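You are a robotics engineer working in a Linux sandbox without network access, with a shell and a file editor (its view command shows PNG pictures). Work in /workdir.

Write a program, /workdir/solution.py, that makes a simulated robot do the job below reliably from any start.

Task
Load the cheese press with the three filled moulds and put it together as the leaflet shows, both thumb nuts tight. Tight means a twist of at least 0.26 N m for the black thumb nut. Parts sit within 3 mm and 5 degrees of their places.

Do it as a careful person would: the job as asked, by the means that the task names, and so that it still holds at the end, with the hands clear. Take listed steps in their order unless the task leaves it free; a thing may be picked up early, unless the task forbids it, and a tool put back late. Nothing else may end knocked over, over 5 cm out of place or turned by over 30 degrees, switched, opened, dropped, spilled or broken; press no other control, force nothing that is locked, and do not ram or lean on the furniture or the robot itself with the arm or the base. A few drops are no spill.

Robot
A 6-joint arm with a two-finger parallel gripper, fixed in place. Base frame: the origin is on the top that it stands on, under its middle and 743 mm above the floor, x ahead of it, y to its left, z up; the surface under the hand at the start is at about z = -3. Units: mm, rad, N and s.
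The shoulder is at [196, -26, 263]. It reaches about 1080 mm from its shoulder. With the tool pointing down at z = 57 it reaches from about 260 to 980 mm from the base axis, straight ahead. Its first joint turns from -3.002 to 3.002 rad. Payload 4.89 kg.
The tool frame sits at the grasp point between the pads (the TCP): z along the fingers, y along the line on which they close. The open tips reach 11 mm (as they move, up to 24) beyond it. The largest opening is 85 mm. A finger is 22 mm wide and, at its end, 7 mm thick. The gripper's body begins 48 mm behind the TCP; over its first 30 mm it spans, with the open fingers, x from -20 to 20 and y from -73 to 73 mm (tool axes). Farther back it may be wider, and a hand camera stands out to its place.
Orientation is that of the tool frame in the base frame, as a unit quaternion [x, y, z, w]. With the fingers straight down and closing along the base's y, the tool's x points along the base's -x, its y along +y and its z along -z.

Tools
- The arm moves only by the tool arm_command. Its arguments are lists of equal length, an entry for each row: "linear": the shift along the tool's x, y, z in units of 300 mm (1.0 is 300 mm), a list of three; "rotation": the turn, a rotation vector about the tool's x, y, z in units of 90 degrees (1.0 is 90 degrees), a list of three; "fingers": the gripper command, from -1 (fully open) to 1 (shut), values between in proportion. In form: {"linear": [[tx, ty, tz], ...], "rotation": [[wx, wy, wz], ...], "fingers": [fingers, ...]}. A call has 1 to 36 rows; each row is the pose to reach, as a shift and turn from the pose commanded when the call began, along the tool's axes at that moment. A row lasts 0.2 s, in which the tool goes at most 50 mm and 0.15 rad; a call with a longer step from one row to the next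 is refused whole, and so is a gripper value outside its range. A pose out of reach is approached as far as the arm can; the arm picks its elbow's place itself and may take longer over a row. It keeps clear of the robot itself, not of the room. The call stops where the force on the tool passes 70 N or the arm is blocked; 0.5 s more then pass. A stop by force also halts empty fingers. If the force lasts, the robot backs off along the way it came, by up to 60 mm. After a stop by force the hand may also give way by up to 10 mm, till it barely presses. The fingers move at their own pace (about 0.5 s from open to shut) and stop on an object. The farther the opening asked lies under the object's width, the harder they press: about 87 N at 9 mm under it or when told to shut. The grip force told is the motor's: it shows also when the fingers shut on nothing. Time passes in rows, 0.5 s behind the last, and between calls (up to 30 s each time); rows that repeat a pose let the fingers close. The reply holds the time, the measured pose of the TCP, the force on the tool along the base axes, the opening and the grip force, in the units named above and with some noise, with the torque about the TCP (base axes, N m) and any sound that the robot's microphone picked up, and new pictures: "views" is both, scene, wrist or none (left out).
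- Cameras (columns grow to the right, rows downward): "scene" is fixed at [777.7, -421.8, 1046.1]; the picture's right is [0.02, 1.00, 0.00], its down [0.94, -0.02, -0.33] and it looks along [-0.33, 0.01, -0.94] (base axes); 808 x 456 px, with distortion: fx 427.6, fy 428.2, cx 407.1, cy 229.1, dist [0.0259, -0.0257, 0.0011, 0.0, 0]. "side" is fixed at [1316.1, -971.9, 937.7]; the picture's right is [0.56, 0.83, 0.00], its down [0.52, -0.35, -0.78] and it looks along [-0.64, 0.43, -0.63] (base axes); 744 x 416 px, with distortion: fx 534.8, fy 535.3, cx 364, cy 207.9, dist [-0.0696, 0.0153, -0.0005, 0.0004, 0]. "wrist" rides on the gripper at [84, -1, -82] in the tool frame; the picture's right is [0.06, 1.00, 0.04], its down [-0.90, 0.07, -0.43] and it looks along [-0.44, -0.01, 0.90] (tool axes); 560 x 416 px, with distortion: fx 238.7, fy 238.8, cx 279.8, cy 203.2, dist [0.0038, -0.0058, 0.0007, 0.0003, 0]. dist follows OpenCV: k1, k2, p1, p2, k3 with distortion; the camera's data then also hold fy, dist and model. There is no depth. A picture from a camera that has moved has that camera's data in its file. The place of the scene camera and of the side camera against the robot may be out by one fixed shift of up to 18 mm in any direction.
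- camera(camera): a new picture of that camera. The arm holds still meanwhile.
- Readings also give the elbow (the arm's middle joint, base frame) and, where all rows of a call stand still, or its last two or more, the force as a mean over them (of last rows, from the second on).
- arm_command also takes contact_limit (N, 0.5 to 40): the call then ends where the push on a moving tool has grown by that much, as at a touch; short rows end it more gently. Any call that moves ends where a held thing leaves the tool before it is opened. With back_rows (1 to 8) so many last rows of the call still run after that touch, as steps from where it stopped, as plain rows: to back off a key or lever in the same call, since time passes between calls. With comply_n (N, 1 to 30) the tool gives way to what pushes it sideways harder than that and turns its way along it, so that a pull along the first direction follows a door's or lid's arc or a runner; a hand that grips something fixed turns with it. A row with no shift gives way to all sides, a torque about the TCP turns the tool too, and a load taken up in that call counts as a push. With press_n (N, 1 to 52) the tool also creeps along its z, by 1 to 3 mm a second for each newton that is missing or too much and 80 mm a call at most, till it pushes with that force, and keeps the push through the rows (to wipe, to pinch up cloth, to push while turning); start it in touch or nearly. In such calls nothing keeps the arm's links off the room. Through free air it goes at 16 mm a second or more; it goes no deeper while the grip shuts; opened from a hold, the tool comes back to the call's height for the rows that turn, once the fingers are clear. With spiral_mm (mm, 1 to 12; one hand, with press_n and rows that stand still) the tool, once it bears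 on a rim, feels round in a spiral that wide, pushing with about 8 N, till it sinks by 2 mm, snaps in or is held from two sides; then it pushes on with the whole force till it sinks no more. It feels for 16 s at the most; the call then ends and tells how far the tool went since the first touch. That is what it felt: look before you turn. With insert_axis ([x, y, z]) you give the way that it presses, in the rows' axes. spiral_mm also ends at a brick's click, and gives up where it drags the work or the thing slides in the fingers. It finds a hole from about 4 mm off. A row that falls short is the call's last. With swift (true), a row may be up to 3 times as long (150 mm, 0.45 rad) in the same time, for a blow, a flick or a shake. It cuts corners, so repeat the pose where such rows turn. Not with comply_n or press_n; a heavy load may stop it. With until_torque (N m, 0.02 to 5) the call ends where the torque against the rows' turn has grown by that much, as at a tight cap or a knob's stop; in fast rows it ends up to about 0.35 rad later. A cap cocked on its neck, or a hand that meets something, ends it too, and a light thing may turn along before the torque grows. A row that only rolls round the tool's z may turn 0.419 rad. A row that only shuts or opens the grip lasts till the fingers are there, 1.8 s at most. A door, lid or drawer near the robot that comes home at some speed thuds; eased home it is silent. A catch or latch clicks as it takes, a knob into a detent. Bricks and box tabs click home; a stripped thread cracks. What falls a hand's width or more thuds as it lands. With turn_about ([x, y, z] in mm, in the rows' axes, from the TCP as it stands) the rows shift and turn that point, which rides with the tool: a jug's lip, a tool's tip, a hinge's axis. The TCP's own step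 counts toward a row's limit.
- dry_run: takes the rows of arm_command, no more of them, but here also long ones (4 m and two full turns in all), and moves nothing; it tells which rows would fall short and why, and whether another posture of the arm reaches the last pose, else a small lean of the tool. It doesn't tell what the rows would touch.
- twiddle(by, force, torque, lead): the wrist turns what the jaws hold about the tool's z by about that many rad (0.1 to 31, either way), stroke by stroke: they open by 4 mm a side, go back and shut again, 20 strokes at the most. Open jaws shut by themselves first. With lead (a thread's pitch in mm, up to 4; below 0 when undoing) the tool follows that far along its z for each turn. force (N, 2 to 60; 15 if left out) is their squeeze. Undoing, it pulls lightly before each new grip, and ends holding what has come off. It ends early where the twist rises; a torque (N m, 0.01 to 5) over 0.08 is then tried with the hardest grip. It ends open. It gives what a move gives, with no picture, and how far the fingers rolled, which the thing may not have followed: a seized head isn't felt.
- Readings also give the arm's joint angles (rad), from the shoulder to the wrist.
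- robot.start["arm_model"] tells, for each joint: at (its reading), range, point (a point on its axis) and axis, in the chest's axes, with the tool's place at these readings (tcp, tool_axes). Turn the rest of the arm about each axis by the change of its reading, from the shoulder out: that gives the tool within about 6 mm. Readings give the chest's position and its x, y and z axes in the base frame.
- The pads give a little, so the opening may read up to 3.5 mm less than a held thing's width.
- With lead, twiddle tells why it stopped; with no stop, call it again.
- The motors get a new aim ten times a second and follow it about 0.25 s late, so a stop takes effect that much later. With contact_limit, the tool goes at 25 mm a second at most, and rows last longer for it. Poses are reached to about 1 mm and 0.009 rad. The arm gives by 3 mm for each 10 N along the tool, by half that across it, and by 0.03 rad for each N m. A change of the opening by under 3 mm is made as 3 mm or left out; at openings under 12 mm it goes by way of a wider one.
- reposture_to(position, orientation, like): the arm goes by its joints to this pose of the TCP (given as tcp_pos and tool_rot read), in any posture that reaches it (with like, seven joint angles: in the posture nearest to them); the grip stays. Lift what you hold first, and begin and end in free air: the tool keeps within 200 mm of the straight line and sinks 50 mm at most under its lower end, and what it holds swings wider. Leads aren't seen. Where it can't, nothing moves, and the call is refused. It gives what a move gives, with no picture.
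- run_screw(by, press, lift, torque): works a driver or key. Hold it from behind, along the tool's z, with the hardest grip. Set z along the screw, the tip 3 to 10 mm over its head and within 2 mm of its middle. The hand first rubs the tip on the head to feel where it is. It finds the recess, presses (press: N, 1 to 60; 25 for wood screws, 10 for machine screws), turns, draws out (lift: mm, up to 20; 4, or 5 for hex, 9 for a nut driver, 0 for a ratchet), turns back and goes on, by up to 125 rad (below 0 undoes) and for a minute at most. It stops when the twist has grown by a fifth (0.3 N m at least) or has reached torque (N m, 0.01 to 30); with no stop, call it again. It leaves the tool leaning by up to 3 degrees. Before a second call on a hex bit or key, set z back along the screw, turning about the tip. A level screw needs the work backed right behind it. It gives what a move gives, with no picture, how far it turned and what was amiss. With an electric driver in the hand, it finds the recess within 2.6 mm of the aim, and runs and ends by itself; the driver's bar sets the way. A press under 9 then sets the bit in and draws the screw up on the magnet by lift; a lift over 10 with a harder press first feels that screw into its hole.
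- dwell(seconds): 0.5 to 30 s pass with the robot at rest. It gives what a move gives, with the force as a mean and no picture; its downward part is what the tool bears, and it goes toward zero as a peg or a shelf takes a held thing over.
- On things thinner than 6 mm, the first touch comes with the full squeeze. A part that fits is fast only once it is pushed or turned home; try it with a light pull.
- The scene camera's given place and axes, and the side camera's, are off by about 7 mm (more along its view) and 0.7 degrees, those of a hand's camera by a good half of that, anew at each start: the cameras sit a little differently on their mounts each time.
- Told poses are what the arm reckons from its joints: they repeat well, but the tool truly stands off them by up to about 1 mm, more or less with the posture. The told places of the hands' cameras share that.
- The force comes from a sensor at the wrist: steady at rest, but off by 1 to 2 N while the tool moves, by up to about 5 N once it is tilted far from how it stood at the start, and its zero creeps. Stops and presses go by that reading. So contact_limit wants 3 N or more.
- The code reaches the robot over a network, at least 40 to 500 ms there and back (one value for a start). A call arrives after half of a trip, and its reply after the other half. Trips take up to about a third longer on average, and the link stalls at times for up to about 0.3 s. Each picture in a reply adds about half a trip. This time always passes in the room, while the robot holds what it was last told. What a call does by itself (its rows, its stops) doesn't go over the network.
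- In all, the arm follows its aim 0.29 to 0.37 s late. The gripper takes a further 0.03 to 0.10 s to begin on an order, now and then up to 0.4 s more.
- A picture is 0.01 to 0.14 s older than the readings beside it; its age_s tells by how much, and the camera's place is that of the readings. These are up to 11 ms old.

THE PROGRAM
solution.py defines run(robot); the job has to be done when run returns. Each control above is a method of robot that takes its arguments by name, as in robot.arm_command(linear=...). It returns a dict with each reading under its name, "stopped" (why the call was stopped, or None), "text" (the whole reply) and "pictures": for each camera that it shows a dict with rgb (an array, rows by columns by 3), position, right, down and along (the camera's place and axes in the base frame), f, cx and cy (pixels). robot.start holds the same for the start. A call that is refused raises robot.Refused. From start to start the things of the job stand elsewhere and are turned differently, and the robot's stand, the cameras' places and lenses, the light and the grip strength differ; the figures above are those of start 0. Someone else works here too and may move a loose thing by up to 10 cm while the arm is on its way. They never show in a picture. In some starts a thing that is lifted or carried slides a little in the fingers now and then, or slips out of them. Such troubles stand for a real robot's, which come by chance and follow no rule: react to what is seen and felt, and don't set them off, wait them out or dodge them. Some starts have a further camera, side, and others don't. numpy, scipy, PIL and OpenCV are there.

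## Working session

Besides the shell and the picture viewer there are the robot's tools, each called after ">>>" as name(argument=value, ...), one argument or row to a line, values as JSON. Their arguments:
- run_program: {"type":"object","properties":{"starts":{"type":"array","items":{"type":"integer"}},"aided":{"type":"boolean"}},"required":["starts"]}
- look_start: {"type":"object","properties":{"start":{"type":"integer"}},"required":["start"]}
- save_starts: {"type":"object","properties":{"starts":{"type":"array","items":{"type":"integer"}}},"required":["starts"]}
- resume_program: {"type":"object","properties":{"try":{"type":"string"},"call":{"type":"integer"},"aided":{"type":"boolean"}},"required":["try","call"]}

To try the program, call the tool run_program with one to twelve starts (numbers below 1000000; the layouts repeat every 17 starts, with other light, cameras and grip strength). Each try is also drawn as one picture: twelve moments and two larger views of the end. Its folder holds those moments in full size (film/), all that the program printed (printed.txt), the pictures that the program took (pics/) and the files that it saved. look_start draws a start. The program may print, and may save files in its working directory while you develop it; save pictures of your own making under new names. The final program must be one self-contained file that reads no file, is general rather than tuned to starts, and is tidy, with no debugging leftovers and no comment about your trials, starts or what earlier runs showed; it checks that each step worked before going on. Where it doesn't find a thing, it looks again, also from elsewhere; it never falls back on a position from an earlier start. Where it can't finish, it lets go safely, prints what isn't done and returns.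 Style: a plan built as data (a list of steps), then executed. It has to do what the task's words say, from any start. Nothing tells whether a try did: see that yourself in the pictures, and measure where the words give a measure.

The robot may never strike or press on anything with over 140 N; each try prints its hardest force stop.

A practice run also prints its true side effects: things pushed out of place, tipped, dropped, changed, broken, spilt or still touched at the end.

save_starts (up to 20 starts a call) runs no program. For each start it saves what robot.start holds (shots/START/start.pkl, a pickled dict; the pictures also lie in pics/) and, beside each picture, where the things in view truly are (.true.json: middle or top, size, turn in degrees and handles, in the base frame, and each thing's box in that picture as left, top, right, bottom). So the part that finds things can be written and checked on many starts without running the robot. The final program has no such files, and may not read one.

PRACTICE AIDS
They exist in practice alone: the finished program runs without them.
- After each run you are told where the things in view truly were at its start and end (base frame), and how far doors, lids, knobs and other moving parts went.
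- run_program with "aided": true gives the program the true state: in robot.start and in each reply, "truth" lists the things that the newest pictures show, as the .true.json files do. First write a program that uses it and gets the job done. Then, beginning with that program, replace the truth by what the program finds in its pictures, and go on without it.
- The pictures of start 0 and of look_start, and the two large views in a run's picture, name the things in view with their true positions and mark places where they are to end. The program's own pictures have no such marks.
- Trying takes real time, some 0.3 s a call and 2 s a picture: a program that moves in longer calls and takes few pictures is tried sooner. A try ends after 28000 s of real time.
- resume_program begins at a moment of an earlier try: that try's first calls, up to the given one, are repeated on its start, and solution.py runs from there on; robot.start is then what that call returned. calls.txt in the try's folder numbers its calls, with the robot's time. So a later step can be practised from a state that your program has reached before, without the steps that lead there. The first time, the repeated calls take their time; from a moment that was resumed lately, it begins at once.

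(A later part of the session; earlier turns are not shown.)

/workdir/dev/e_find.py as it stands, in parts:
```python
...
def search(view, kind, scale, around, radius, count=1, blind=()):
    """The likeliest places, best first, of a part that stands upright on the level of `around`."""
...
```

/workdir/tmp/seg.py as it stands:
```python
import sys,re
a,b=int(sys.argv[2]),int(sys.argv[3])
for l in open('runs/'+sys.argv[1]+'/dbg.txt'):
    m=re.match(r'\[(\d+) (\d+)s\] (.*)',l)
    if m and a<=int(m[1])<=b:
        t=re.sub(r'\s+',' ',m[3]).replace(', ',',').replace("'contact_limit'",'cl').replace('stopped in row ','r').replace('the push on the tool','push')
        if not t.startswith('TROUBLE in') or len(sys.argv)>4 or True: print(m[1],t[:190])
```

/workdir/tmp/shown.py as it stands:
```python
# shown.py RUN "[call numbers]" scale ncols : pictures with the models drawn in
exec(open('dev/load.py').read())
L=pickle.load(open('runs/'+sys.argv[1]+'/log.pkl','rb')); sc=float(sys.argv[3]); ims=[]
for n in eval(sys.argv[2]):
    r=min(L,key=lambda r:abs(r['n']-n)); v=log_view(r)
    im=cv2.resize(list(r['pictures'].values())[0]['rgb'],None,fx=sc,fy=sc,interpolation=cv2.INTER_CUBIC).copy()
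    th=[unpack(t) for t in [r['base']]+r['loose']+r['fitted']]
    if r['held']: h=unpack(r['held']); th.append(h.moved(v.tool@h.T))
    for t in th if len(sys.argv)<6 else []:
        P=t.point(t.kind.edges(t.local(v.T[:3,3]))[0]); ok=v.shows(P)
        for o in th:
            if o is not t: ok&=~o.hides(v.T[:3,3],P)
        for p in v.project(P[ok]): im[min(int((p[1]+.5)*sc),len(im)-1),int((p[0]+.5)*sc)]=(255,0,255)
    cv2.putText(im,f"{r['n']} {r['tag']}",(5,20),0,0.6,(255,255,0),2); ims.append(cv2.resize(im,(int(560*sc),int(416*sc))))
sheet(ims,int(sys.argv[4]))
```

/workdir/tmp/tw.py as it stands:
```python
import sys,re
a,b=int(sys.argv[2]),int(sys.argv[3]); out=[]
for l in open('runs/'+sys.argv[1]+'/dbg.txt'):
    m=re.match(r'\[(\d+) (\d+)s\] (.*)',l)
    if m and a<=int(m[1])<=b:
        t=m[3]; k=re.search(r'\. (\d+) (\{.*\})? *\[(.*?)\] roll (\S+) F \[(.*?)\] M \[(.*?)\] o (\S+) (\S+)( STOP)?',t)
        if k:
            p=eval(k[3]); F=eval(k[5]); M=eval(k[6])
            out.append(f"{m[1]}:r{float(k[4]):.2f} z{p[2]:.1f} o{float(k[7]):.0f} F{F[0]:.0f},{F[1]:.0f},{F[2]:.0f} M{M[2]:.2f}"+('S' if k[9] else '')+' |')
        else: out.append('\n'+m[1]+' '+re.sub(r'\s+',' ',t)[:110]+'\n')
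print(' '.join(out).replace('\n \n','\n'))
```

```bash
cd /workdir && python3 tmp/tw.py 021_start31 385 547 | cut -c1-1500
```

```text
385:r-2.82 z218.1 o45 F0,0,-0 M-0.02 | 
386  base True d [-0.91 0.7 -0. ] r [0. 0. 0.15] sc 0.64 [0.64, 0.62]
 387:r-2.82 z173.0 o45 F0,0,0 M0.00 | 388:r-2.82 z173.2 o33 F-2,-2,1 M-0.02 | 389:r-2.17 z172.8 o33 F-1,3,-0 M-0.13S | 
389 screw False {-122.0: 1.35, 122.0: 1.42}
389 level None {-122.0: 1.35, 122.0: 1.42}
389 === STEP tighten thumb nut -122.0 real 1145
 390:r-2.19 z173.4 o43 F0,0,-1 M0.00 | 391:r-2.19 z217.7 o43 F0,0,-1 M-0.02 | 392:r-2.83 z217.8 o43 F0,0,-1 M-0.01 | 394:r-2.71 z246.1 o85 F0,0,-0 M-0.01 | 396:r-1.20 z246.5 o85 F0,0,-0 M-0.01 | 398:r0.53 z246.5 o85 F0,-0,0 M-0.02 | 400:r2.14 z246.0 o85 F1,-0,-1 M-0.02 | 
401 refind check_base False d [-0.05 2.61 -0. ] r [0. 0. 0.22] sc 0.57
401  base False d [-0.05 2.61 -0. ] r [0. 0. 0.22] sc 0.57 [0.57, 0.57]
 402:r-2.83 z217.6 o45 F1,0,-1 M-0.01 | 
403  base True d [ 0.06 0.17 -0. ] r [0. 0. 0.04] sc 0.51 [0.51, 0.52]
 404:r-2.83 z172.9 o45 F0,-0,-0 M0.00 | 405:r-2.83 z173.1 o33 F0,-1,0 M0.02 | 406:r-2.82 z173.1 o33 F1,4,8 M-0.02 | 407:r-2.81 z173.1 o33 F-4,-0,7 M0.00 | 408:r-2.79 z173.1 o33 F-4,0,7 M-0.05 | 409:r-2.77 z173.1 o33 F3,3,8 M0.05 | 410:r-2.62 z173.0 o33 F3,2,7 M0.06 | 411:r-2.47 z173.0 o33 F-2,2,8 M-0.04 | 412:r-2.32 z173.0 o33 F0,1,5 M0.06 | 413:r-2.17 z172.9 o33 F-6,3,8 M0.03 | 414:r-2.02 z172.9 o33 F-6,4,10 M0.02 | 415:r-1.87 z172.8 o33 F-3,5,8 M0.11 | 416:r-1.81 z172.8 o33 F-4,5,10 M0.08 | 417:r-1.75 z172.8 o33 F-4,3,7 M0.07 | 418:r-1.60 z172.7 o33 F-5,1,6 M0.09 | 419:r-1.54 z172.7 o33 F-4,3,7 M0.09 | 420:r-1.48 z172.7 o33 F-3,4,8 M0.12 | 421:r-1.42 z172.7 o33 F-2,2,7 M0.10 | 422:r-1.36 z172.7 o33 F-4,3,7 M0.12 | 423:r-1.30 z172.7 o33 F-4,4,8 M0.12 | 424:r-1.24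 z172.7 o33 F-4,3,7 M0.11 | 425:r-1.18 z172.7 o33 F-4,4,8 M0.14 | 426:r-1.12 z172.7 o33 F-4,3,7 M0.12 | 427:r-1.06 z172.7 o33 F-4,4,7 M0.12 | 428:r-1.00 z172.6 o33 F-4,4,8 M0.15 | 429:r-0.94 z172.6 o33 F-4,3,6 M0.15 | 430:r-0.88 z172.6 o33 F-3,4,7 M0.15 | 431:r-0.82 z172.6 o33 F-4,4,7 M0.16 | 432:r-0.76 z172.6 o33 F-4,3,7 M0.16 | 433:r-0.70 z172.6 o33 F-4,4,8 M0.15 | 434:r-0.64 z172.6 o33 F-5,4,7 M0.14 | 435:r-0.58 z172.6 o33 F-5,4,8 M0.15 | 436:r-0.52 z172.5 o33 F-5,2,7 M0.16 | 437:r-0.46 z172.5 o33 F-4,4,7 M0.18 | 438:r-0.40 z172.5 o33 F-5,3,7 M0.19 | 439:r-0.35 z172.5 o33 F-5,3,8 M0.18 | 440:r-0.29 z172.5 o33 F-5,4,8 M0.18 | 441:r-0.23 z172.5 o33 F-5,3,7 M0.22 | 442:r-0.20 z172.5 o33 F-5,3,7 M0.16 | 443:r-0.18 z17
469 tighten None {-122.0: 1.35, 122.0: 1.42}
469 === STEP tighten thumb nut 122.0 real 1440
 470:r-2.82 z217.7 o44 F1,0,0 M-0.03 | 472:r-2.72 z246.2 o85 F1,0,-0 M-0.04 | 474:r-1.21 z246.3 o85 F0,-0,-1 M-0.02 | 476:r0.53 z246.1 o85 F-0,-0,0 M-0.03 | 478:r2.14 z245.6 o85 F0,1,-0 M-0.02 | 
479 refind check_base False d [ 1.22 -3.02 -0. ] r [ 0. 0. -1.62] sc 0.56
479  base False d [ 1.21 -3.01 -0. ] r [ 0. 0. -1.62] sc 0.56 [0.56, 0.56]
 480:r-2.82 z217.9 o44 F0,0,0 M-0.01 | 481:r-2.82 z217.9 o44 F0,-0,0 M-0.01 | 
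482  base True d [-0.2 -0.49 -0. ] r [0. 0. 0.06] sc 0.64 [0.64, 0.64]
 483:r-2.82 z173.2 o44 F1,-0,-0 M-0.01 | 484:r-2.82 z173.5 o33 F4,0,0 M0.09 | 485:r-2.82 z173.6 o33 F-3,2,8 M-0.27 | 486:r-2.81 z173.9 o33 F-4,0,10 M-0.08 | 487:r-2.80 z174.0 o33 F4,-2,5 M0.64 | 488:r-2.78 z173.9 o33 F3,-1,4 M0.64 | 489:r-2.76 z173.9 o33 F-5,2,9 M0.33 | 490:r-2.74 z173.9 o33 F-7,0,12 M0.14 | 
491  press yaw 0.33 0.66
 492:r-2.72 z173.9 o33 F0,-4,6 M0.47 | 493:r-2.70 z174.0 o33 F-6,-1,11 M0.25 | 494:r-2.68 z174.0 o33 F-6,-2,10 M0.16 | 495:r-2.66 z174.0 o33 F-8,0,14 M0.14 | 
496  press yaw -0.46 0.64
 497:r-2.64 z174.0 o33 F1,-0,3 M0.51 | 498:r-2.62 z174.0 o33 F4,-1,4 M0.48 | 499:r-2.60 z174.0 o33 F-9,1,14 M0.11 | 500:r-2.58 z174.0 o33 F6,-2,2 M0.70 | 
501  press yaw -2.13 0.62
 502:r-2.58 z174.0 o43 F1,-0,-0 M-0.01 | 503:r-2.57 z214.9 o43 F1,-0,-1 M-0.02 | 
503 tighten None {-122.0: 1.35, 122.0: 1.42}
503 === STEP tighten thumb nut -122.0 real 1562
 504:r-2.82 z218.6 o43 F0,-0,-0 M-0.02 | 506:r-2.70 z246.0 o85 F0,-0,-0 M-0.01 | 508:r-1.18 z246.2 o85 F0,-0,-0 M-0.02 | 510:r0.56 z245.9 o85 F1,0,-1 M-0.01 | 512:r2.15 z245.9 o85 F0,0,-1 M-0.01 | 
513 refind check_base False d [-2.03 3.23 -0. ] r [ 0. 0. -2.19] sc 0.53
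513  base False d [-2.02 3.24 -0. ] r [ 0. 0. -2.19] sc 0.53 [0.53, 0.28]
 514:r-2.83 z218.2 o45 F1,0,-0 M0.00 | 
515  base True d [-0.2 0.56 -0. ] r [0. 0. 0.15] sc 0.56 [0.56, 0.56]
 516:r-2.83 z173.0 o45 F-0,-0,-0 M0.01 | 517:r-2.82 z173.1 o33 F-4,3,3 M-0.02 | 518:r-2.83 z173.2 o33 F4,2,7 M0.27 | 519:r-2.82 z173.3 o33 F-6,0,6 M0.38 | 
520  press yaw -0.37 0.57
 521:r-2.81 z173.4 o33 F-4,2,8 M0.78 | 522:r-2.81 z173.4 o44 F0,1,-0 M-0.03 | 523:r-2.78 z214.7 o44 F-0,0,-1 M-0.03 | 
523 tighten None {-122.0: 1.35, 122.0: 1.42}
523 === STEP tighten thumb nut 122.0 real 1619
 524:r-2.82 z218.3 o44 F0,-0,-0 M-0.02 | 526:r-2.66 z246.0 o85 F-0,0,1 M-0.02 | 528:r-1.14 z246.3 o85 F0,-0,-0 M-0.02 | 530:r0.60 z246.0 o85 F-0,0,-0 M-0.02 | 532:r2.20 z246.0 o85 F0,-0,-0 M0.00 | 
533 refind check_base False d [-0.25 -1.44 -0. ] r [ 0. 0. -0.89] sc 0.57
533  base False d [-0.26 -1.44 -0. ] r [ 0. 0. -0.89] sc 0.57 [0.57, 0.57]
 534:r-2.69 z218.7 o45 F0,1,-0 M-0.01 | 535:r-2.82 z217.8 o45 F-0,0,0 M0.00 | 
536  base True d [-0.61 -0.44 -0. ] r [ 0. 0. -0.] sc 0.63 [0.63, 0.63]
 537:r-2.82 z172.6 o45 F0,-0,-0 M0.00 | 538:r-2.83 z172.8 o33 F5,-1,-0 M0.48 | 539:r-2.83 z172.8 o33 F-3,-1,6 M0.16 | 540:r-2.82 z172.5 o33 F-1,-3,4 M0.48 | 
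541  press yaw 0.56 0.57
 542:r-2.80 z172.1 o33 F-2,-2,4 M0.50 | 543:r-2.78 z171.8 o33 F-6,-2,7 M0.13 | 544:r-2.76 z171.6 o33 F3,-3,2 M0.78 | 545:r-2.76 z171.5 o44 F-0,-0,-0 M-0.02 | 546:r-2.75 z214.8 o44 F0,0,-0 M-0.03 | 
546 tighten None {-122.0: 1.35, 122.0: 1.42}
546 === STEP stand back 0.0 real 1686
 547:r-0.34 z329.5 o85 F0,-1,-1 M-0.02 | 
547 real 1690 cpu 80
```

```bash
cd /workdir; python3 tmp/tw.py 021_start47 312 546 | grep -v "grip \|suspects\|inspect\|  base\|  hold" | sed 's/[0-9]*:r[-0-9.]* z[0-9.]* o\(85\|14\) [^|]*| //g' | cut -c1-900
```

```text
312:r-1.76 z101.8 o38 F0,0,-0 M-0.01 | 
313 held thumb nut [ 0.2 0. 36.5] yaw -120.0 tilt 179.8 sc 0.85 seen d [-0.29 -0. -0.19] r [-0. -0.02 -0. ] sc 0.5
 314:r-1.93 z229.8 o38 F0,1,0 M0.00 | 
 316:r-1.93 z216.2 o38 F0,0,0 M-0.03 | 317:r-1.93 z204.0 o38 F-0,-0,1 M0.01S | 
317 lowered 2.0 thumb nut [ 0.01 -0.19 2.04] F [-0.1 -0.3 0.7]
 318:r2.68 z203.0 o38 F-3,-0,4 M0.01 | 319:r2.68 z203.0 o38 F-3,1,-3 M-0.03 | 320:r2.68 z203.0 o38 F-3,1,-3 M-0.04 | 
320 thread False [-3.34 1.3 -3.24]
 321:r2.68 z203.0 o38 F-1,1,-1 M-0.01S | 322:r2.67 z202.8 o49 F0,-0,0 M0.00 | 323:r2.67 z248.3 o49 F0,1,-0 M-0.03 | 
323 TROUBLE in seat the thumb nut sticks on its way in
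323 TROUBLE in mount the thumb nut sticks on its way in
 324:r2.67 z248.1 o59 F0,1,-0 M-0.02 | 325:r2.67 z293.2 o59 F0,0,-0 M-0.02 | 
 
 
343 approach thumb nut [ 716.5 -426.5 166.9] yaw 14.8 tilt 0.0 sc 0.66
343  sits True d [-0.07 -0.23 1.63] r [ -0. -0. -132.76] sc 0.66
 344:r-2.83 z244.8 o50 F0,0,0 M-0.02 | 
 346:r-2.83 z199.2 o50 F0,-0,1 M-0.01 | 347:r-2.83 z199.5 o38 F0,-0,1 M-0.02 | 348:r2.88 z198.5 o38 F-1,0,4 M0.04 | 349:r2.88 z197.4 o50 F0,0,1 M0.00 | 350:r2.88 z198.4 o50 F0,0,0 M0.00 | 351:r-2.82 z198.0 o50 F0,0,0 M-0.01 | 352:r-2.82 z198.1 o39 F0,0,0 M-0.02 | 353:r2.87 z196.7 o39 F0,0,0 M0.03 | 354:r2.87 z196.7 o50 F0,-0,0 M-0.01 | 355:r2.87 z196.7 o50 F0,0,0 M-0.01 | 356:r-2.82 z196.8 o50 F0,-0,0 M-0.01 | 357:r-2.82 z197.0 o38 F-0,-0,1 M-0.01 | 358:r2.28 z196.1 o38 F-0,0,0 M0.01 | 
358 screw True {-122.0: 3.5}
 359:r2.28 z196.1 o48 F-0,0,0 M-0.01 | 360:r2.28 z240.9 o48 F0,0,-0 M-0.01 | 
363 felt top 191.21 off 2.81
 364:r-2.82 z243.9 o50 F0,0,0 M0.00 | 
 366:r-2.82 z199.1 o50 F0,0,0 M-0.01 | 367:r-2.82 z199.3 o38 F0,-0,1 M-0.03 | 368:r2.88 z198.1 o38 F0,-0,3 M0.01 | 369:r2.87 z197.4 o50 F0,-0,0 M0.00 | 370:r2.87 z197.5 o50 F0,-0,0 M0.00 | 371:r-2.82 z198.1 o50 F0,-0,-0 M-0.01 | 372:r-2.82 z198.4 o39 F-0,0,0 M-0.02 | 373:r2.88 z197.3 o39 F0,-0,3 M0.03 | 374:r2.88 z195.9 o50 F-0,0,0 M0.00 | 375:r2.88 z197.1 o50 F-0,0,0 M0.01 | 376:r-2.83 z196.6 o50 F0,0,0 M-0.01 | 377:r-2.83 z196.9 o38 F0,0,0 M0.00 | 378:r2.88 z195.6 o38 F0,-0,0 M0.00 | 379:r2.88 z195.5 o50 F0,0,0 M-0.03 | 380:r2.88 z195.5 o50 F0,0,0 M-0.02 | 381:r-2.82 z195.2 o50 F-0,0,-0 M0.00 | 382:r-2.83 z195.9 o39 F-0,-0,0 M0.01 | 383:r2.88 z194.6 o39 F-0,0,3 M0.02 | 384:r2.88 z193.5 o50 F0,0,0 M0.00 | 385:r2.88 z194.6 o50 F-0,-0,0 M0.00 | 386:r-2.82 z194.5 o50 F0,0,0 M-0.01 | 387:r-2.82 z194.7 o38 F0,-0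,0 M-0.02 | 388:r1.09 z193.9 o38 F1,1,0 M0.12 | 
388 screw True {-122.0: 1.0}
 389:r1.09 z193.8 o49 F0,0,0 M0.00 | 390:r1.09 z238.6 o49 F0,-0,-0 M0.00 | 
393 felt top 185.61 off -0.29
393 run_down None {-122.0: 0.71}
393 === STEP mount thumb nut 122.0 real 1091
 
395 scan + ['thumb nut [638.1 48.9 -1.2] yaw 39.0 tilt 0.0 sc 0.92'] - []
 
397  shows close_in thumb nut 0.74
397 approach thumb nut [637.7 49.2 1.4] yaw 38.5 tilt 0.0 sc 0.80
 398:r1.28 z66.3 o56 F0,-0,1 M-0.01 | 
399  shows check_there thumb nut 0.75
 400:r1.28 z37.7 o56 F0,-0,0 M-0.01 | 
401  shows check_there thumb nut 0.71
 402:r1.28 z37.8 o38 F0,-0,1 M0.00 | 404:r1.28 z53.3 o38 F0,0,-0 M-0.02 | 405:r1.28 z103.2 o38 F-0,0,-1 M-0.02 | 
406 held thumb nut [ 0.2 -0. 36.5] yaw 59.8 tilt 179.8 sc 0.80 seen d [-0.16 -0. -0.06] r [ 0. 0. -0.] sc 0.50
 407:r-2.01 z230.3 o38 F0,0,0 M-0.02 | 
 409:r-2.01 z216.3 o38 F0,0,0 M-0.02 | 410:r-2.01 z206.6 o38 F-0,0,1 M0.00S | 
410 lowered 4.5 thumb nut [0.85 0.5 4.49] F [-0.3 0. 0.7]
 411:r2.67 z205.5 o38 F-6,2,4 M0.03 | 412:r2.67 z205.5 o38 F-4,-0,-6 M0.03 | 413:r2.67 z205.5 o38 F-4,0,-6 M0.03 | 414:r2.67 z205.5 o38 F-5,1,-1 M0.03 | 
414 thread True [-4.6 1.3 -1.2]
 415:r2.67 z205.5 o50 F0,0,0 M0.00 | 416:r2.67 z199.1 o50 F-0,0,1 M0.00 | 417:r-2.83 z199.5 o50 F-0,0,0 M-0.01 | 418:r-2.83 z200.0 o38 F-3,-3,2 M-0.01 | 419:r2.88 z198.7 o38 F-1,0,3 M0.02 | 420:r2.88 z197.4 o50 F0,0,1 M-0.01 | 421:r2.88 z198.2 o50 F0,0,1 M-0.01 | 422:r-2.82 z198.6 o50 F-0,1,0 M-0.02 | 423:r-2.82 z198.9 o39 F-3,0,3 M0.00 | 424:r2.87 z197.5 o39 F-1,-0,3 M0.06 | 425:r2.88 z196.4 o50 F0,0,1 M-0.02 | 426:r2.88 z197.2 o50 F0,0,0 M-0.02 | 427:r-2.82 z197.5 o50 F-0,0,0 M-0.01 | 428:r-2.83 z197.7 o38 F-4,0,4 M-0.01 | 429:r-0.26 z197.3 o38 F-0,0,0 M-0.19S | 
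429 screw False {-122.0: 0.71, 122.0: 4.01}
 430:r-0.27 z197.2 o48 F0,0,-0 M-0.02 | 431:r-0.27 z242.3 o48 F0,0,-0 M-0.02 | 
434 felt top 192.31 off 3.41
 435:r-2.82 z244.5 o50 F0,0,-0 M-0.02 | 
 437:r-2.82 z199.5 o50 F-0,1,0 M-0.01 | 438:r-2.82 z199.7 o39 F-0,0,0 M-0.01 | 439:r-2.75 z199.7 o39 F-0,1,0 M-0.16S | 
439 screw False {-122.0: 0.71, 122.0: 7.4}
 440:r-2.78 z199.7 o49 F-0,0,0 M-0.01 | 441:r-2.78 z245.0 o49 F-0,1,-0 M-0.02 | 
444 felt top 192.41 off 0.11
 445:r-2.83 z245.4 o50 F-0,1,-1 M-0.01 | 
 447:r-2.82 z200.3 o50 F-1,1,0 M0.00 | 448:r-2.82 z200.5 o39 F-1,1,1 M0.00 | 449:r-2.54 z200.5 o39 F0,1,0 M-0.19S | 
449 screw False {-122.0: 0.71, 122.0: 7.45}
 450:r-2.56 z200.4 o48 F-0,0,0 M0.00 | 451:r-2.56 z245.4 o48 F-0,0,0 M-0.01 | 
454 felt top 192.51 off 0.16
 455:r-2.83 z244.6 o50 F0,0,-1 M-0.01 | 
 457:r-2.83 z200.1 o50 F0,1,0 M0.00 | 458:r-2.83 z200.3 o39 F-0,1,2 M-0.01 | 459:r-2.78 z200.3 o39 F-1,1,1 M-0.18S | 
459 screw False {-122.0: 0.71, 122.0: 7.6}
 460:r-2.80 z200.3 o49 F-0,1,0 M-0.01 | 461:r-2.80 z245.6 o49 F0,1,-0 M-0.01 | 
464 felt top 192.51 off 0.01
 465:r-2.82 z245.3 o50 F0,1,-0 M-0.02 | 
 467:r-2.82 z199.7 o50 F0,1,0 M0.00 | 468:r-2.82 z200.0 o39 F0,1,1 M0.02 | 469:r-2.76 z200.0 o39 F-0,2,1 M-0.18S | 
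469 screw False {-122.0: 0.71, 122.0: 7.6}
 470:r-2.78 z200.0 o49 F0,1,0 M0.00 | 471:r-2.78 z245.1 o49 F0,1,-0 M-0.02 | 
474 felt top 192.21 off -0.29
474 TROUBLE in run_down a thumb nut does not run down its post
474 TROUBLE in mount a thumb nut does not run down its post
 475:r-1.85 z240.8 o24 F-0,0,-0 M-0.01 | 476:r-1.85 z285.8 o24 F0,1,-0 M-0.03 | 
 
 
494 approach thumb nut [ 494.3 -284.9 164.3] yaw 44.5 tilt 0.0 sc 0.65
494  sits True d [-0.63 0.23 -1.04] r [ -0. -0. -103.03] sc 0.65
 495:r-2.82 z243.5 o50 F-0,0,-0 M0.00 | 
 497:r-2.82 z198.8 o50 F-0,1,0 M-0.01 | 498:r-2.83 z199.0 o39 F-1,1,2 M-0.02 | 499:r-2.79 z199.0 o39 F-1,1,1 M-0.18S | 
499 screw False {-122.0: 0.71, 122.0: 5.73}
 500:r-2.81 z199.0 o49 F0,0,-0 M-0.01 | 501:r-2.81 z244.3 o49 F-0,1,-0 M-0.01 | 
504 felt top 192.01 off 1.38
 505:r-2.82 z244.4 o50 F-1,1,-0 M0.00 | 
 507:r-2.82 z199.2 o50 F-0,1,0 M0.00 | 508:r-2.82 z199.4 o39 F-0,1,1 M0.00 | 509:r-2.53 z199.4 o39 F-1,1,3 M-0.07S | 
509 screw False {-122.0: 0.71, 122.0: 7.05}
 510:r-2.55 z199.3 o49 F-0,1,1 M0.00 | 511:r-2.55 z244.3 o49 F0,1,-0 M-0.02 | 
514 felt top 192.21 off 0.25
 515:r-2.83 z244.8 o50 F-0,1,-0 M0.01 | 
 517:r-2.83 z200.5 o50 F-0,0,0 M-0.01 | 518:r-2.83 z200.7 o39 F-1,2,4 M0.00 | 519:r-2.74 z200.7 o39 F0,1,1 M-0.17S | 
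519 screw False {-122.0: 0.71, 122.0: 7.29}
 520:r-2.77 z200.7 o48 F0,0,-0 M-0.02 | 521:r-2.77 z245.8 o49 F-0,1,-0 M-0.01 | 
524 felt top 192.21 off 0.02
 525:r-2.82 z244.8 o50 F-0,1,-1 M-0.02 | 
 527:r-2.82 z200.1 o50 F-0,0,0 M0.00 | 528:r-2.82 z200.4 o39 F0,1,1 M0.01 | 529:r-2.78 z200.4 o39 F-1,1,1 M-0.16S | 
529 screw False {-122.0: 0.71, 122.0: 7.3}
 530:r-2.80 z200.4 o49 F-0,0,0 M-0.01 | 531:r-2.80 z245.7 o49 F0,0,0 M0.00 | 
534 felt top 192.21 off 0.01
 535:r-2.82 z245.0 o50 F-0,1,-0 M-0.02 | 
 537:r-2.82 z199.9 o50 F-0,0,0 M-0.01 | 538:r-2.82 z200.2 o39 F-0,1,0 M-0.01 | 539:r-2.73 z200.2 o39 F-1,1,1 M-0.11S | 
539 screw False {-122.0: 0.71, 122.0: 7.29}
 540:r-2.78 z200.1 o49 F-0,0,0 M0.00 | 541:r-2.78 z245.3 o49 F0,1,-0 M-0.01 | 
544 felt top 192.21 off 0.02
544 TROUBLE in run_down a thumb nut does not run down its post
544 TROUBLE in mount a thumb nut does not run down its post
 545:r-1.86 z240.8 o24 F-0,1,-1 M0.00 | 546:r-1.86 z285.6 o24 F-0,1,0 M-0.01 | 
546 real 1565 cpu 102
```

```bash
cd /workdir && python3 - <<'E'
import re,glob,json,numpy as np
for r in sorted(glob.glob('runs/021_*')+glob.glob('runs/019_*')+glob.glob('runs/017_*')):
    T=open(r+'/dbg.txt').read()
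    sc=float(re.findall(r'calib .* sc \S+ (\S+) \[',T)[-1])/290
    i=T.find('thumb nut -122.0 real')
    if i<0: continue
    rows=[];prev=0;step=''
    for l in T[i:].split('\n'):
        if 'STEP' in l: step=l.split()[4][0]
        k=re.search(r' o (\S+) (\S+)',l)
        if k and '   .' in l:
            o,g=float(k[1]),float(k[2])
            if g>5 and prev<5: rows.append((step,o-35*sc,g))
            prev=g
    a=np.array([x[1:] for x in rows if x[0]!='t']); b=[f"{x[1]:.1f}:{x[2]:.0f}" for x in rows if x[0]=='t']
    if len(a): print(r[5:],round(sc,3),'screw: o',np.percentile(a[:,0],[0,50,100]).round(1),'g',np.percentile(a[:,1],[0,50,100]).round(),'tight',b)
d=json.load(open(glob.glob('shots/0/pics/*scene*.true.json')[0]))
for t in (d if isinstance(d,list) else d.get('things',d)):
    if 'nut' in t['name'] or 'base' in t['name']: print(t)
E
```

```text
017_start0 0.931 screw: o [0.5 0.5 0.9] g [42. 51. 76.] tight ['0.5:76', '0.9:80', '0.9:77']
017_start1 0.98 screw: o [0.1 0.9 0.9] g [46. 56. 86.] tight ['0.9:87', '0.9:88', '0.9:82']
017_start15 0.959 screw: o [0.5 0.5 0.7] g [34. 44. 44.] tight ['0.7:40', '0.7:40', '0.7:43']
017_start8 0.932 screw: o [0.3 1.  1. ] g [40. 58. 66.] tight ['0.5:67', '0.5:61', '0.5:62', '1.0:62']
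019_start10 0.931 screw: o [-16.3   0.6   1. ] g [18. 19. 20.] tight ['0.3:30', '0.6:29', '0.6:29', '0.3:29']
019_start11 1.037 screw: o [0.5 1.  1.2] g [43. 72. 73.] tight ['1.0:70', '1.0:72', '1.0:68', '0.5:68']
019_start3 1.068 screw: o [0.3 0.5 1. ] g [41. 51. 52.] tight ['0.5:81', '1.0:78', '1.0:79', '1.0:79']
019_start4 0.997 screw: o [0.7 1.1 1.1] g [40. 64. 65.] tight ['1.1:64', '1.1:60', '0.7:60', '1.1:61']
019_start5 1.059 screw: o [0.5 0.9 0.9] g [56. 57. 75.] tight ['0.9:92', '0.9:86', '0.9:88', '0.9:86']
019_start6 0.942 screw: o [-16.2   0.9   0.9] g [29. 35. 37.] tight ['0.9:59', '0.9:58', '0.6:58', '0.9:54']
019_start7 0.95 screw: o [0.2 0.6 1. ] g [59. 76. 76.] tight ['1.0:72', '0.6:68', '1.0:71', '0.6:70']
021_start31 0.924 screw: o [0.4 0.9 0.9] g [39. 50. 51.] tight ['0.9:76', '0.4:78', '0.4:81', '0.9:79']
021_start33 1.035 screw: o [0.7 1.  1. ] g [35. 36. 36.] tight []
021_start34 0.926 screw: o [0.3 1.1 1.2] g [56. 59. 76.] tight ['0.9:93', '1.2:92', '0.9:84', '1.2:96']
021_start35 0.979 screw: o [0.1 0.5 0.9] g [32. 41. 43.] tight ['0.9:62', '0.9:65', '0.9:67', '0.9:63']
021_start37 1.069 screw: o [0.2 1.  1. ] g [31. 35. 38.] tight []
021_start47 1.077 screw: o [0.3 1.1 1.1] g [18. 26. 30.] tight []
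021_start49 0.959 screw: o [0.2 1.  1. ] g [32. 40. 41.] tight []
{'name': 'cheese press base', 'centre': [534.0, -468.0, 74.0], 'size': [271.0, 103.0, 154.0], 'yaw': -167.0, 'tilt': 0, 'foot_top_z': [-3.0, 151.0], 'box': [348, 214, 413, 338]}
{'name': 'black thumb nut', 'centre': [612.0, -6.0, 9.0], 'size': [34.0, 34.0, 24.0], 'yaw': 19.0, 'tilt': 0, 'foot_top_z': [-3.0, 21.0], 'box': [564, 299, 580, 313]}
{'name': 'black thumb nut', 'centre': [676.0, -89.0, 16.0], 'size': [34.0, 34.0, 24.0], 'yaw': 25.0, 'tilt': 0, 'foot_top_z': [4.0, 29.0], 'box': [534, 326, 550, 342]}
```

```bash
cd /workdir && for s in 017_start15 019_start10 019_start6; do n=$(grep -m1 "STEP tighten" runs/$s/dbg.txt | sed 's/\[\([0-9]*\) .*/\1/'); echo == $s; python3 tmp/tw.py $s $n 5000 | sed 's/[0-9]*:r[-0-9.]* z[0-9.]* o\(85\|14\|4[0-9]\|50\) [^|]*| //g; s/[0-9]*:r\([-0-9.]*\) z[0-9.]* o[0-9]* F[-0-9,]* M\([-0-9.S]*\) |/\1:\2/g' | grep -v "base True\|STEP\|^ *$" | tr '\n' ' ' | cut -c1-1800; echo; done
```

```text
== 017_start15
364 TRUTH level [('nut', 148.0, 16.0), ('nut', 148.0, 74.0), ('base', 0.0, -167.0), ('spring', 111.0, -37.0), ('sp  -2.83:-0.03 -2.81:0.10 -2.78:0.12 -2.71:0.10 -2.62:0.20 -2.60:0.17 -2.56:0.11 -2.53:0.18 -2.50:0.18 -2.47:0.19 -2.44:0.21 -2.41:0.22 -2.38:0.17 -2.36:0.23 -2.33:0.24 -2.29:0.17 -2.26:0.22 -2.23:0.22 -2.20:0.24 -2.17:0.20 -2.14:0.23 -2.11:0.26 -2.08:0.25 -2.05:0.25 -2.02:0.28 -1.99:0.26 -1.97:0.27 -1.94:0.26 -1.90:0.32 -1.87:0.26 -1.84:0.30 -1.81:0.31 -1.79:0.28 -1.76:0.33 -1.72:0.29 -1.70:0.27 -1.67:0.30 -1.63:0.34 -1.60:0.33 -1.58:0.34 -1.55:0.39 -1.52:0.38 -1.49:0.40 -1.46:0.43 -1.43:0.39 -1.40:0.42 -1.37:0.41 -1.33:0.37 -1.31:0.44 -1.28:0.41 -1.25:0.48 -1.22:0.51 -1.19:0.48 -1.16:0.52 -1.13:0.54  424 tighten None {-122.0: 4.98, 122.0: 5.07} 426 TRUTH tighten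 [('nut', 147.0, -73.0), ('nut', 148.0, 74.0), ('base', 0.0, -167.0), ('spring', 111.0, -37.0), (  -2.82:0.03 -2.81:0.22 -2.77:0.34 -2.75:0.37 -2.71:0.34 -2.69:0.40 -2.66:0.38 -2.63:0.45 -2.60:0.40 -2.57:0.42 -2.54:0.41 -2.51:0.35 -2.48:0.23 -2.44:0.24 -2.41:0.26 -2.38:0.33 -2.36:0.43 -2.33:0.43 -2.30:0.42 -2.27:0.46 -2.24:0.44 -2.21:0.43 -2.18:0.46 -2.15:0.54 -2.12:0.45 -2.09:0.47 -2.06:0.43 -2.03:0.48 -1.99:0.34 -1.97:0.48 -1.94:0.59 -1.91:0.57  465 tighten None {-122.0: 4.98, 122.0: 5.22} 467 TRUTH tighten [('nut', 147.0, -73.0), ('nut', 148.0, 42.0), ('base', 0.0, -167.0), ('spring', 111.0, -37.0), (  -2.82:0.19 -2.81:0.31 -2.77:0.25 -2.75:0.37 -2.72:0.38 -2.69:0.57 -2.67:0.63  481 tighten None {-122.0: 5.01, 122.0: 5.22} 483 TRUTH tighten [('nut', 147.0, -74.0), ('nut', 148.0, 42.0), ('base', 0.0, -167.0), ('spring', 111.0, -37.0), (  -2.83:-0.08 -2.84:-0.36 -2.87:-0.29 -2.91:-0.29 -2.94:-0.42 -2.96:-0.22 -2.99:-0.22 -3.02:-0.35 -3.05:-0.25 -3.06:-0.17 -3.06:-0.11 -3.06:-0.09 -3.06:-0.07 -3.06:-

== 019_start10
-0.70:-0.09S  748 screw False {-122.0: 5.55, 122.0: 4.57} 748 level None {-122.0: 5.55, 122.0: 4.57}  -2.83:-0.07 -2.83:-0.05 -2.81:0.05 -2.79:0.12 -2.77:0.10 -2.71:0.14 -2.66:0.17 -2.60:0.18 -2.54:0.14 -2.48:0.18 -2.42:0.16 -2.36:0.18 -2.30:0.17 -2.24:0.19 -2.18:0.20 -2.15:0.18 -2.13:0.17 -2.11:0.24 -2.09:0.23 -2.08:0.18 -2.06:0.17 -2.04:0.17 -1.99:0.53  775  press yaw 0.26 0.68  -1.97:0.58 -1.95:0.53 -1.93:0.71  780 tighten None {-122.0: 5.7, 122.0: 4.57}  -2.83:0.07 -2.83:-0.12 -2.82:0.15 -2.80:0.36 -2.77:0.34 -2.76:0.32 -2.74:0.39  793  press yaw 0.48 0.66  -2.72:0.40 -2.70:0.42 -2.67:0.42 -2.66:0.40  798  press yaw 0.42 0.66  -2.64:0.48 -2.62:0.42 -2.60:0.49 -2.58:0.42  803  press yaw -0.21 0.63  -2.56:0.40 -2.54:0.47 -2.52:0.50 -2.50:0.51  808  press yaw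 0.41 0.61  -2.48:0.55 -2.46:0.58 -2.44:0.47 -2.42:0.48  813  press yaw -0.22 0.6  -2.40:0.52 -2.38:0.47 -2.36:0.61 -2.34:0.49  818  press yaw -0.35 0.63  -2.32:0.60  821 tighten None {-122.0: 5.7, 122.0: 4.66}  -2.82:-0.04 -2.82:-0.08 -2.81:0.29 -2.80:0.42 -2.78:0.48 -2.76:0.49 -2.74:0.59  834  press yaw -0.18 0.63  -2.72:0.59  837 tighten None {-122.0: 5.72, 122.0: 4.66}  -2.82:-0.11 -2.82:-0.15 -2.82:0.43  846  press yaw 0.05 0.62  -2.80:0.46 -2.78:0.44 -2.76:0.56 -2.74:0.55  851  press yaw 0.15 0.66  -2.72:0.40 -2.70:0.66 -2.68:0.61  856 tighten None {-122.0: 5.72, 122.0: 4.68} 857 real 2224 cpu 190 

== 019_start6
-0.87:-0.08S  766 screw False {-122.0: 4.62, 122.0: 3.95} 766 level None {-122.0: 4.62, 122.0: 3.95}  -2.83:0.00 -2.83:0.01 -2.81:0.08 -2.80:0.10 -2.77:0.12 -2.72:0.09 -2.65:0.10 -2.59:0.13 -2.53:0.13 -2.48:0.13 -2.41:0.13 -2.36:0.13 -2.29:0.12 -2.23:0.12 -2.17:0.14 -2.12:0.16 -2.05:0.14 -1.99:0.14 -1.94:0.17 -1.88:0.13 -1.81:0.17 -1.76:0.16 -1.69:0.15 -1.64:0.15 -1.58:0.16 -1.52:0.18 -1.46:0.17 -1.40:0.17 -1.33:0.20 -1.32:0.18 -1.29:0.17 -1.27:0.18 -1.22:0.18 -1.16:0.18 -1.10:0.15 -1.03:0.17 -0.98:0.19 -0.91:0.23 -0.90:0.19 -0.87:0.20 -0.85:0.15 -0.83:0.15 -0.81:0.18 -0.76:0.17 -0.69:0.19 -0.63:0.21 -0.61:0.21 -0.59:0.20 -0.57:0.25 -0.57:0.76  821 tighten None {-122.0: 4.98, 122.0: 3.95} 825  base False d [-0.94 1.52 0. ] r [0. 0. 0.25] sc 0.00 [0.54, 0.54]  -2.83:-0.02 -2.83:-0.21 -2.82:0.43  832  press yaw -0.07 0.54  -2.81:0.99  835 tighten None {-122.0: 4.98, 122.0: 3.95} 839  base False d [ 1.4 -1.34 -0. ] r [ 0. 0. -0.39] sc 0.00 [0.53, 0.53]  -2.82:0.01 -2.82:-0.01 -2.82:0.38  846  press yaw -0.06 0.57  -2.81:0.81  849 tighten None {-122.0: 4.99, 122.0: 3.95}  -2.83:0.18 -2.83:-0.13 -2.82:-0.02 -2.81:0.80  860 tighten None {-122.0: 4.99, 122.0: 3.96}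 861 real 2480 cpu 223 
```

```bash
cd /workdir && python3 tmp/seg.py 021_start34 74 86 | cut -c1-150; python3 tmp/seg.py 021_start42 122 134 | cut -c1-150;  grep -n "SLIDE" runs/021_start42/dbg.txt; python3 tmp/shown.py 021_start34 "[76,79,81]" 0.9 3; cp tmp/o.png tmp/o1.png; python3 tmp/shown.py 021_start42 "[124,127,129]" 0.9 3; python3 -c "
import cv2,numpy as np
cv2.imwrite('tmp/o.png',np.vstack([cv2.imread('tmp/o1.png'),cv2.imread('tmp/o.png')]))"
```

```text
74  shows check_there mould 0.57
75  . 2 [484.6,-746.7,52.7] roll -1.735 F [1.2,0.5,2.0] M [-0.14,0.12,-0.03] o 46.5 36.8 
77  . 5 {cl: 14} [484.6,-746.3,67.9] roll -1.735 F [0.6,0.3,-1.0] M [-0.02,0.07,-0.03] o 46.5 37.5 
78  . 5 [483.9,-746.7,116.4] roll -1.737 F [1.7,-0.1,-0.8] M [0.04,0.24,-0.03] o 46.5 37.1 
79  hold True 
79 held mould [ 0.6 -0. 49.7] yaw -150.0 tilt 179.9 sc 0.72 seen d [ 0.19 0.01 -0.11] r [ 0. -0.08 0. ] sc 0.59
80  . 15 [472.8,-482.2,93.8] roll -1.82 F [1.5,0.2,-1.1] M [0.0,0.2,-0.01] o 46.5 50.6 
81  hold True 
81  base True d [-0.52 -0.03 -0. ] r [ 0. 0. -0.01] sc 0.49 [0.49,0.49]
82  . 3 [473.0,-482.2,85.0] roll -1.82 F [0.0,2.2,8.1] M [0.23,0.22,0.0] o 46.5 50.5 
83  . 30 {cl: 5} [473.1,-482.4,84.9] roll -1.82 F [0.9,0.6,1.3] M [-0.04,0.11,-0.02] o 46.5 50.3 STOP r4: the force on the tool changed by as much as 
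83 lowered 22.3 mould [-0. 0.01 22.28] F [0.9 0.6 1.3]
84  . 2 {cl: np.float64(13.3)} [472.8,-482.4,84.9] roll -1.824 F [0.4,2.5,7.4] M [0.03,0.28,-0.01] o 46.5 50.5 
85  . 2 [472.5,-482.0,85.1] roll -1.824 F [1.9,2.1,7.8] M [0.19,0.2,-0.03] o 46.5 50.2 
86  . 31 {cl: 5} [472.7,-482.1,85.0] roll -1.824 F [1.2,0.3,1.3] M [-0.03,0.16,-0.01] o 46.5 50.0 STOP r5: the force on the tool changed by as much as
86 lowered 22.4 mould [ 0.01 0.15 22.39] F [1.2 0.3 1.3]
122  shows check_there mould 0.7
123  . 2 [728.9,-742.1,45.0] roll 2.69 F [0.5,0.4,0.4] M [-0.1,0.06,-0.04] o 46.4 16.8 
125  . 5 {cl: 14} [729.2,-742.5,60.9] roll 2.688 F [-0.4,0.2,-0.7] M [-0.06,-0.07,0.0] o 46.4 17.2 
126  . 5 [705.3,-728.4,103.6] roll 2.674 F [0.9,0.1,-0.9] M [-0.05,0.07,-0.03] o 46.4 16.9 
127  hold True 
127 held mould [-17. 0. 44.8] yaw -32.8 tilt 154.9 sc 0.71 seen d [-0.19 -0. -0.09] r [-0. -0. -0.] sc 0.84
128  . 12 [624.3,-433.4,91.0] roll 2.138 F [-0.4,0.0,-0.9] M [-0.04,-0.08,0.0] o 46.4 17.2 
129  hold True 
129  base True d [-0.86 -0.19 -0. ] r [ 0. 0. -0.02] sc 0.62 [0.62,0.62]
130  . 3 [624.2,-433.7,79.2] roll 2.14 F [-0.6,0.1,0.0] M [-0.04,-0.06,0.0] o 46.4 17.3 
131  . 28 {cl: 5} [624.9,-433.9,68.6] roll 2.14 F [-0.4,0.4,0.6] M [-0.06,-0.06,-0.01] o 46.4 16.7 STOP r15: the force on the tool changed by as much 
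131 lowered 7.9 mould [-0.08 -0.54 7.86] F [-0.4 0.4 0.6]
132  . 4 {cl: np.float64(12.6)} [624.7,-433.5,78.6] roll 2.14 F [-0.2,0.4,-1.1] M [-0.08,-0.06,-0.03] o 46.4 17.1 
133  . 2 [623.5,-433.0,79.2] roll 2.128 F [0.3,-0.5,-0.6] M [0.04,0.04,0.04] o 46.4 17.6 
134  . 28 {cl: 5} [624.1,-433.5,68.8] roll 2.128 F [-0.4,0.5,0.8] M [-0.12,-0.05,-0.04] o 46.4 17.4 STOP r14: the force on the tool changed by as much
134 lowered 8.1 mould [-0.56 0.4 8.1 ] F [-0.4 0.5 0.8]
84:[65 146s]   hold False SLIDE d [0.1  0.08 2.76] r [-0.04 -3.29 -0.05] sc 0.92
268:[205 404s]   hold False SLIDE d [-2.8   0.    6.88] r [-0.    4.63 -0.  ] sc 0.71
```

View /workdir/tmp/o.png

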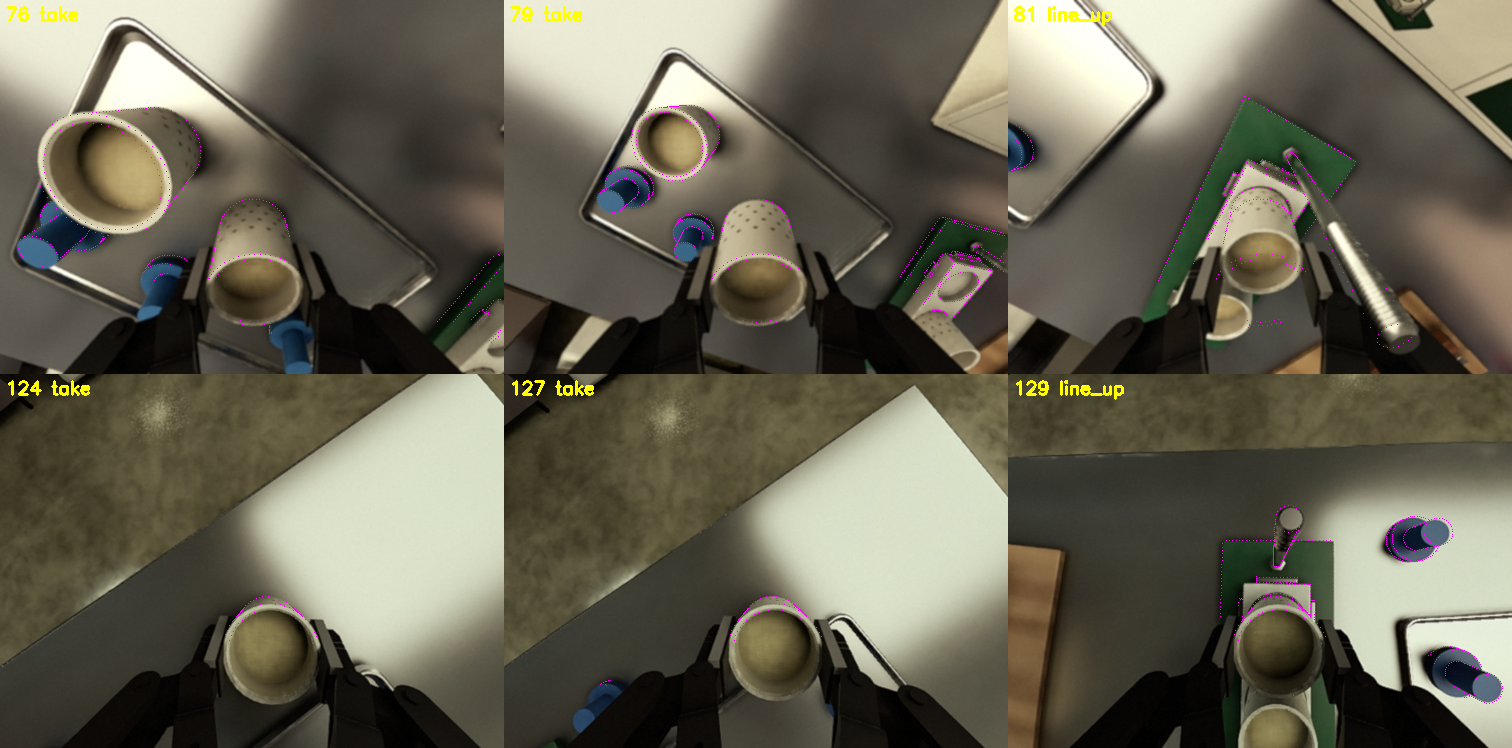

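```bash
cd /workdir && python3 tmp/seg.py 021_start42 343 393 | grep -v "o 85" | cut -c1-200
```

```text
343  shows close_in steel bar 0.72
343 approach steel bar [541.6 -49.1 12.7] yaw 170.6 tilt 0.0 sc 0.73
343  grip steel bar 0.0 lean 0 w 20 open 38 depth 8 slack 5.0
344  . 5 [541.7,-49.5,57.8] roll -0.215 F [-0.1,0.2,-0.3] M [-0.01,-0.05,0.0] o 38.4 0.0 
345  shows check_there steel bar 0.67
346  . 10 {cl: 6} [541.5,-49.4,33.6] roll -0.215 F [0.0,0.1,-0.2] M [-0.01,-0.04,-0.01] o 38.4 0.0 
347  shows check_there steel bar 0.71
348  . 2 [541.5,-49.4,33.7] roll -0.215 F [-0.2,-0.1,0.6] M [0.02,-0.18,-0.02] o 20.5 29.0 
350  . 5 {cl: 14} [542.2,-48.7,49.6] roll -0.213 F [-1.0,0.5,-2.7] M [-0.08,-0.18,-0.01] o 20.5 29.0 
351  . 5 [541.4,-49.0,98.4] roll -0.215 F [0.2,-0.2,-0.4] M [0.02,0.01,-0.02] o 10.3 0.1 STOP r5: the held thing left the tool 
352 TROUBLE in check_hold the steel bar has left the fingers
352 TROUBLE in take the steel bar has left the fingers
352 TROUBLE in fit the steel bar has left the fingers
353  . 2 [541.5,-49.0,98.3] roll -0.213 F [0.2,-0.1,-0.4] M [0.02,0.01,-0.02] o 20.5 0.2 
354  . 3 [541.5,-48.9,143.4] roll -0.213 F [0.1,-0.1,-0.1] M [0.02,-0.02,-0.01] o 20.5 0.1 
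356 suspects [541.27 -49.06 80. ] [([406.0,-83.0,11.0],0.6),([413.0,-81.0,37.0],0.56),([406.0,-96.0,11.0],0.56),([669.0,-87.0,11.0],0.55),([413.0,-110.0,37.0],0.54)]
364 inspect hunt steel bar [403.5 -83.3 11. ] yaw 90.9 tilt 90.0 sc 0.60 -> None 
372 inspect hunt steel bar [410.7 -81.5 37. ] yaw 90.9 tilt 90.0 sc 0.56 -> None 
374 suspects [541.27 -49.06 80. ] [([541.0,-40.0,11.0],0.66),([534.0,-38.0,11.0],0.66),([538.0,-54.0,11.0],0.63),([538.0,-44.0,29.0],0.63),([545.0,-53.0,3.0],0.6)]
382 inspect hunt steel bar [540.7 -42.8 11. ] yaw 167.8 tilt 90.0 sc 0.66 -> steel bar [540. -48.9 19.6] yaw 170.3 tilt 174.0 sc 0.71 
382  grip steel bar 71886.7 lean 45 w 20 open 32 depth 8 slack 5.0
390 inspect approach steel bar [540. -48.9 19.6] yaw 170.3 tilt 174.0 sc 0.71 -> steel bar [540.1 -49. 19.4] yaw 170.4 tilt 174.3 sc 0.69 
390 approach steel bar [540.2 -48.5 19.4] yaw 170.4 tilt 180.0 sc 0.69
390  grip steel bar 71407.7 lean 45 w 20 open 38 depth 8 slack 5.0
391 TROUBLE in travel the arm fell short of a pose
391 TROUBLE in take the arm fell short of a pose
391 TROUBLE in fit the arm fell short of a pose
393  grip steel bar 71406.3 lean 45 w 20 open 38 depth 8 slack 5.0
```

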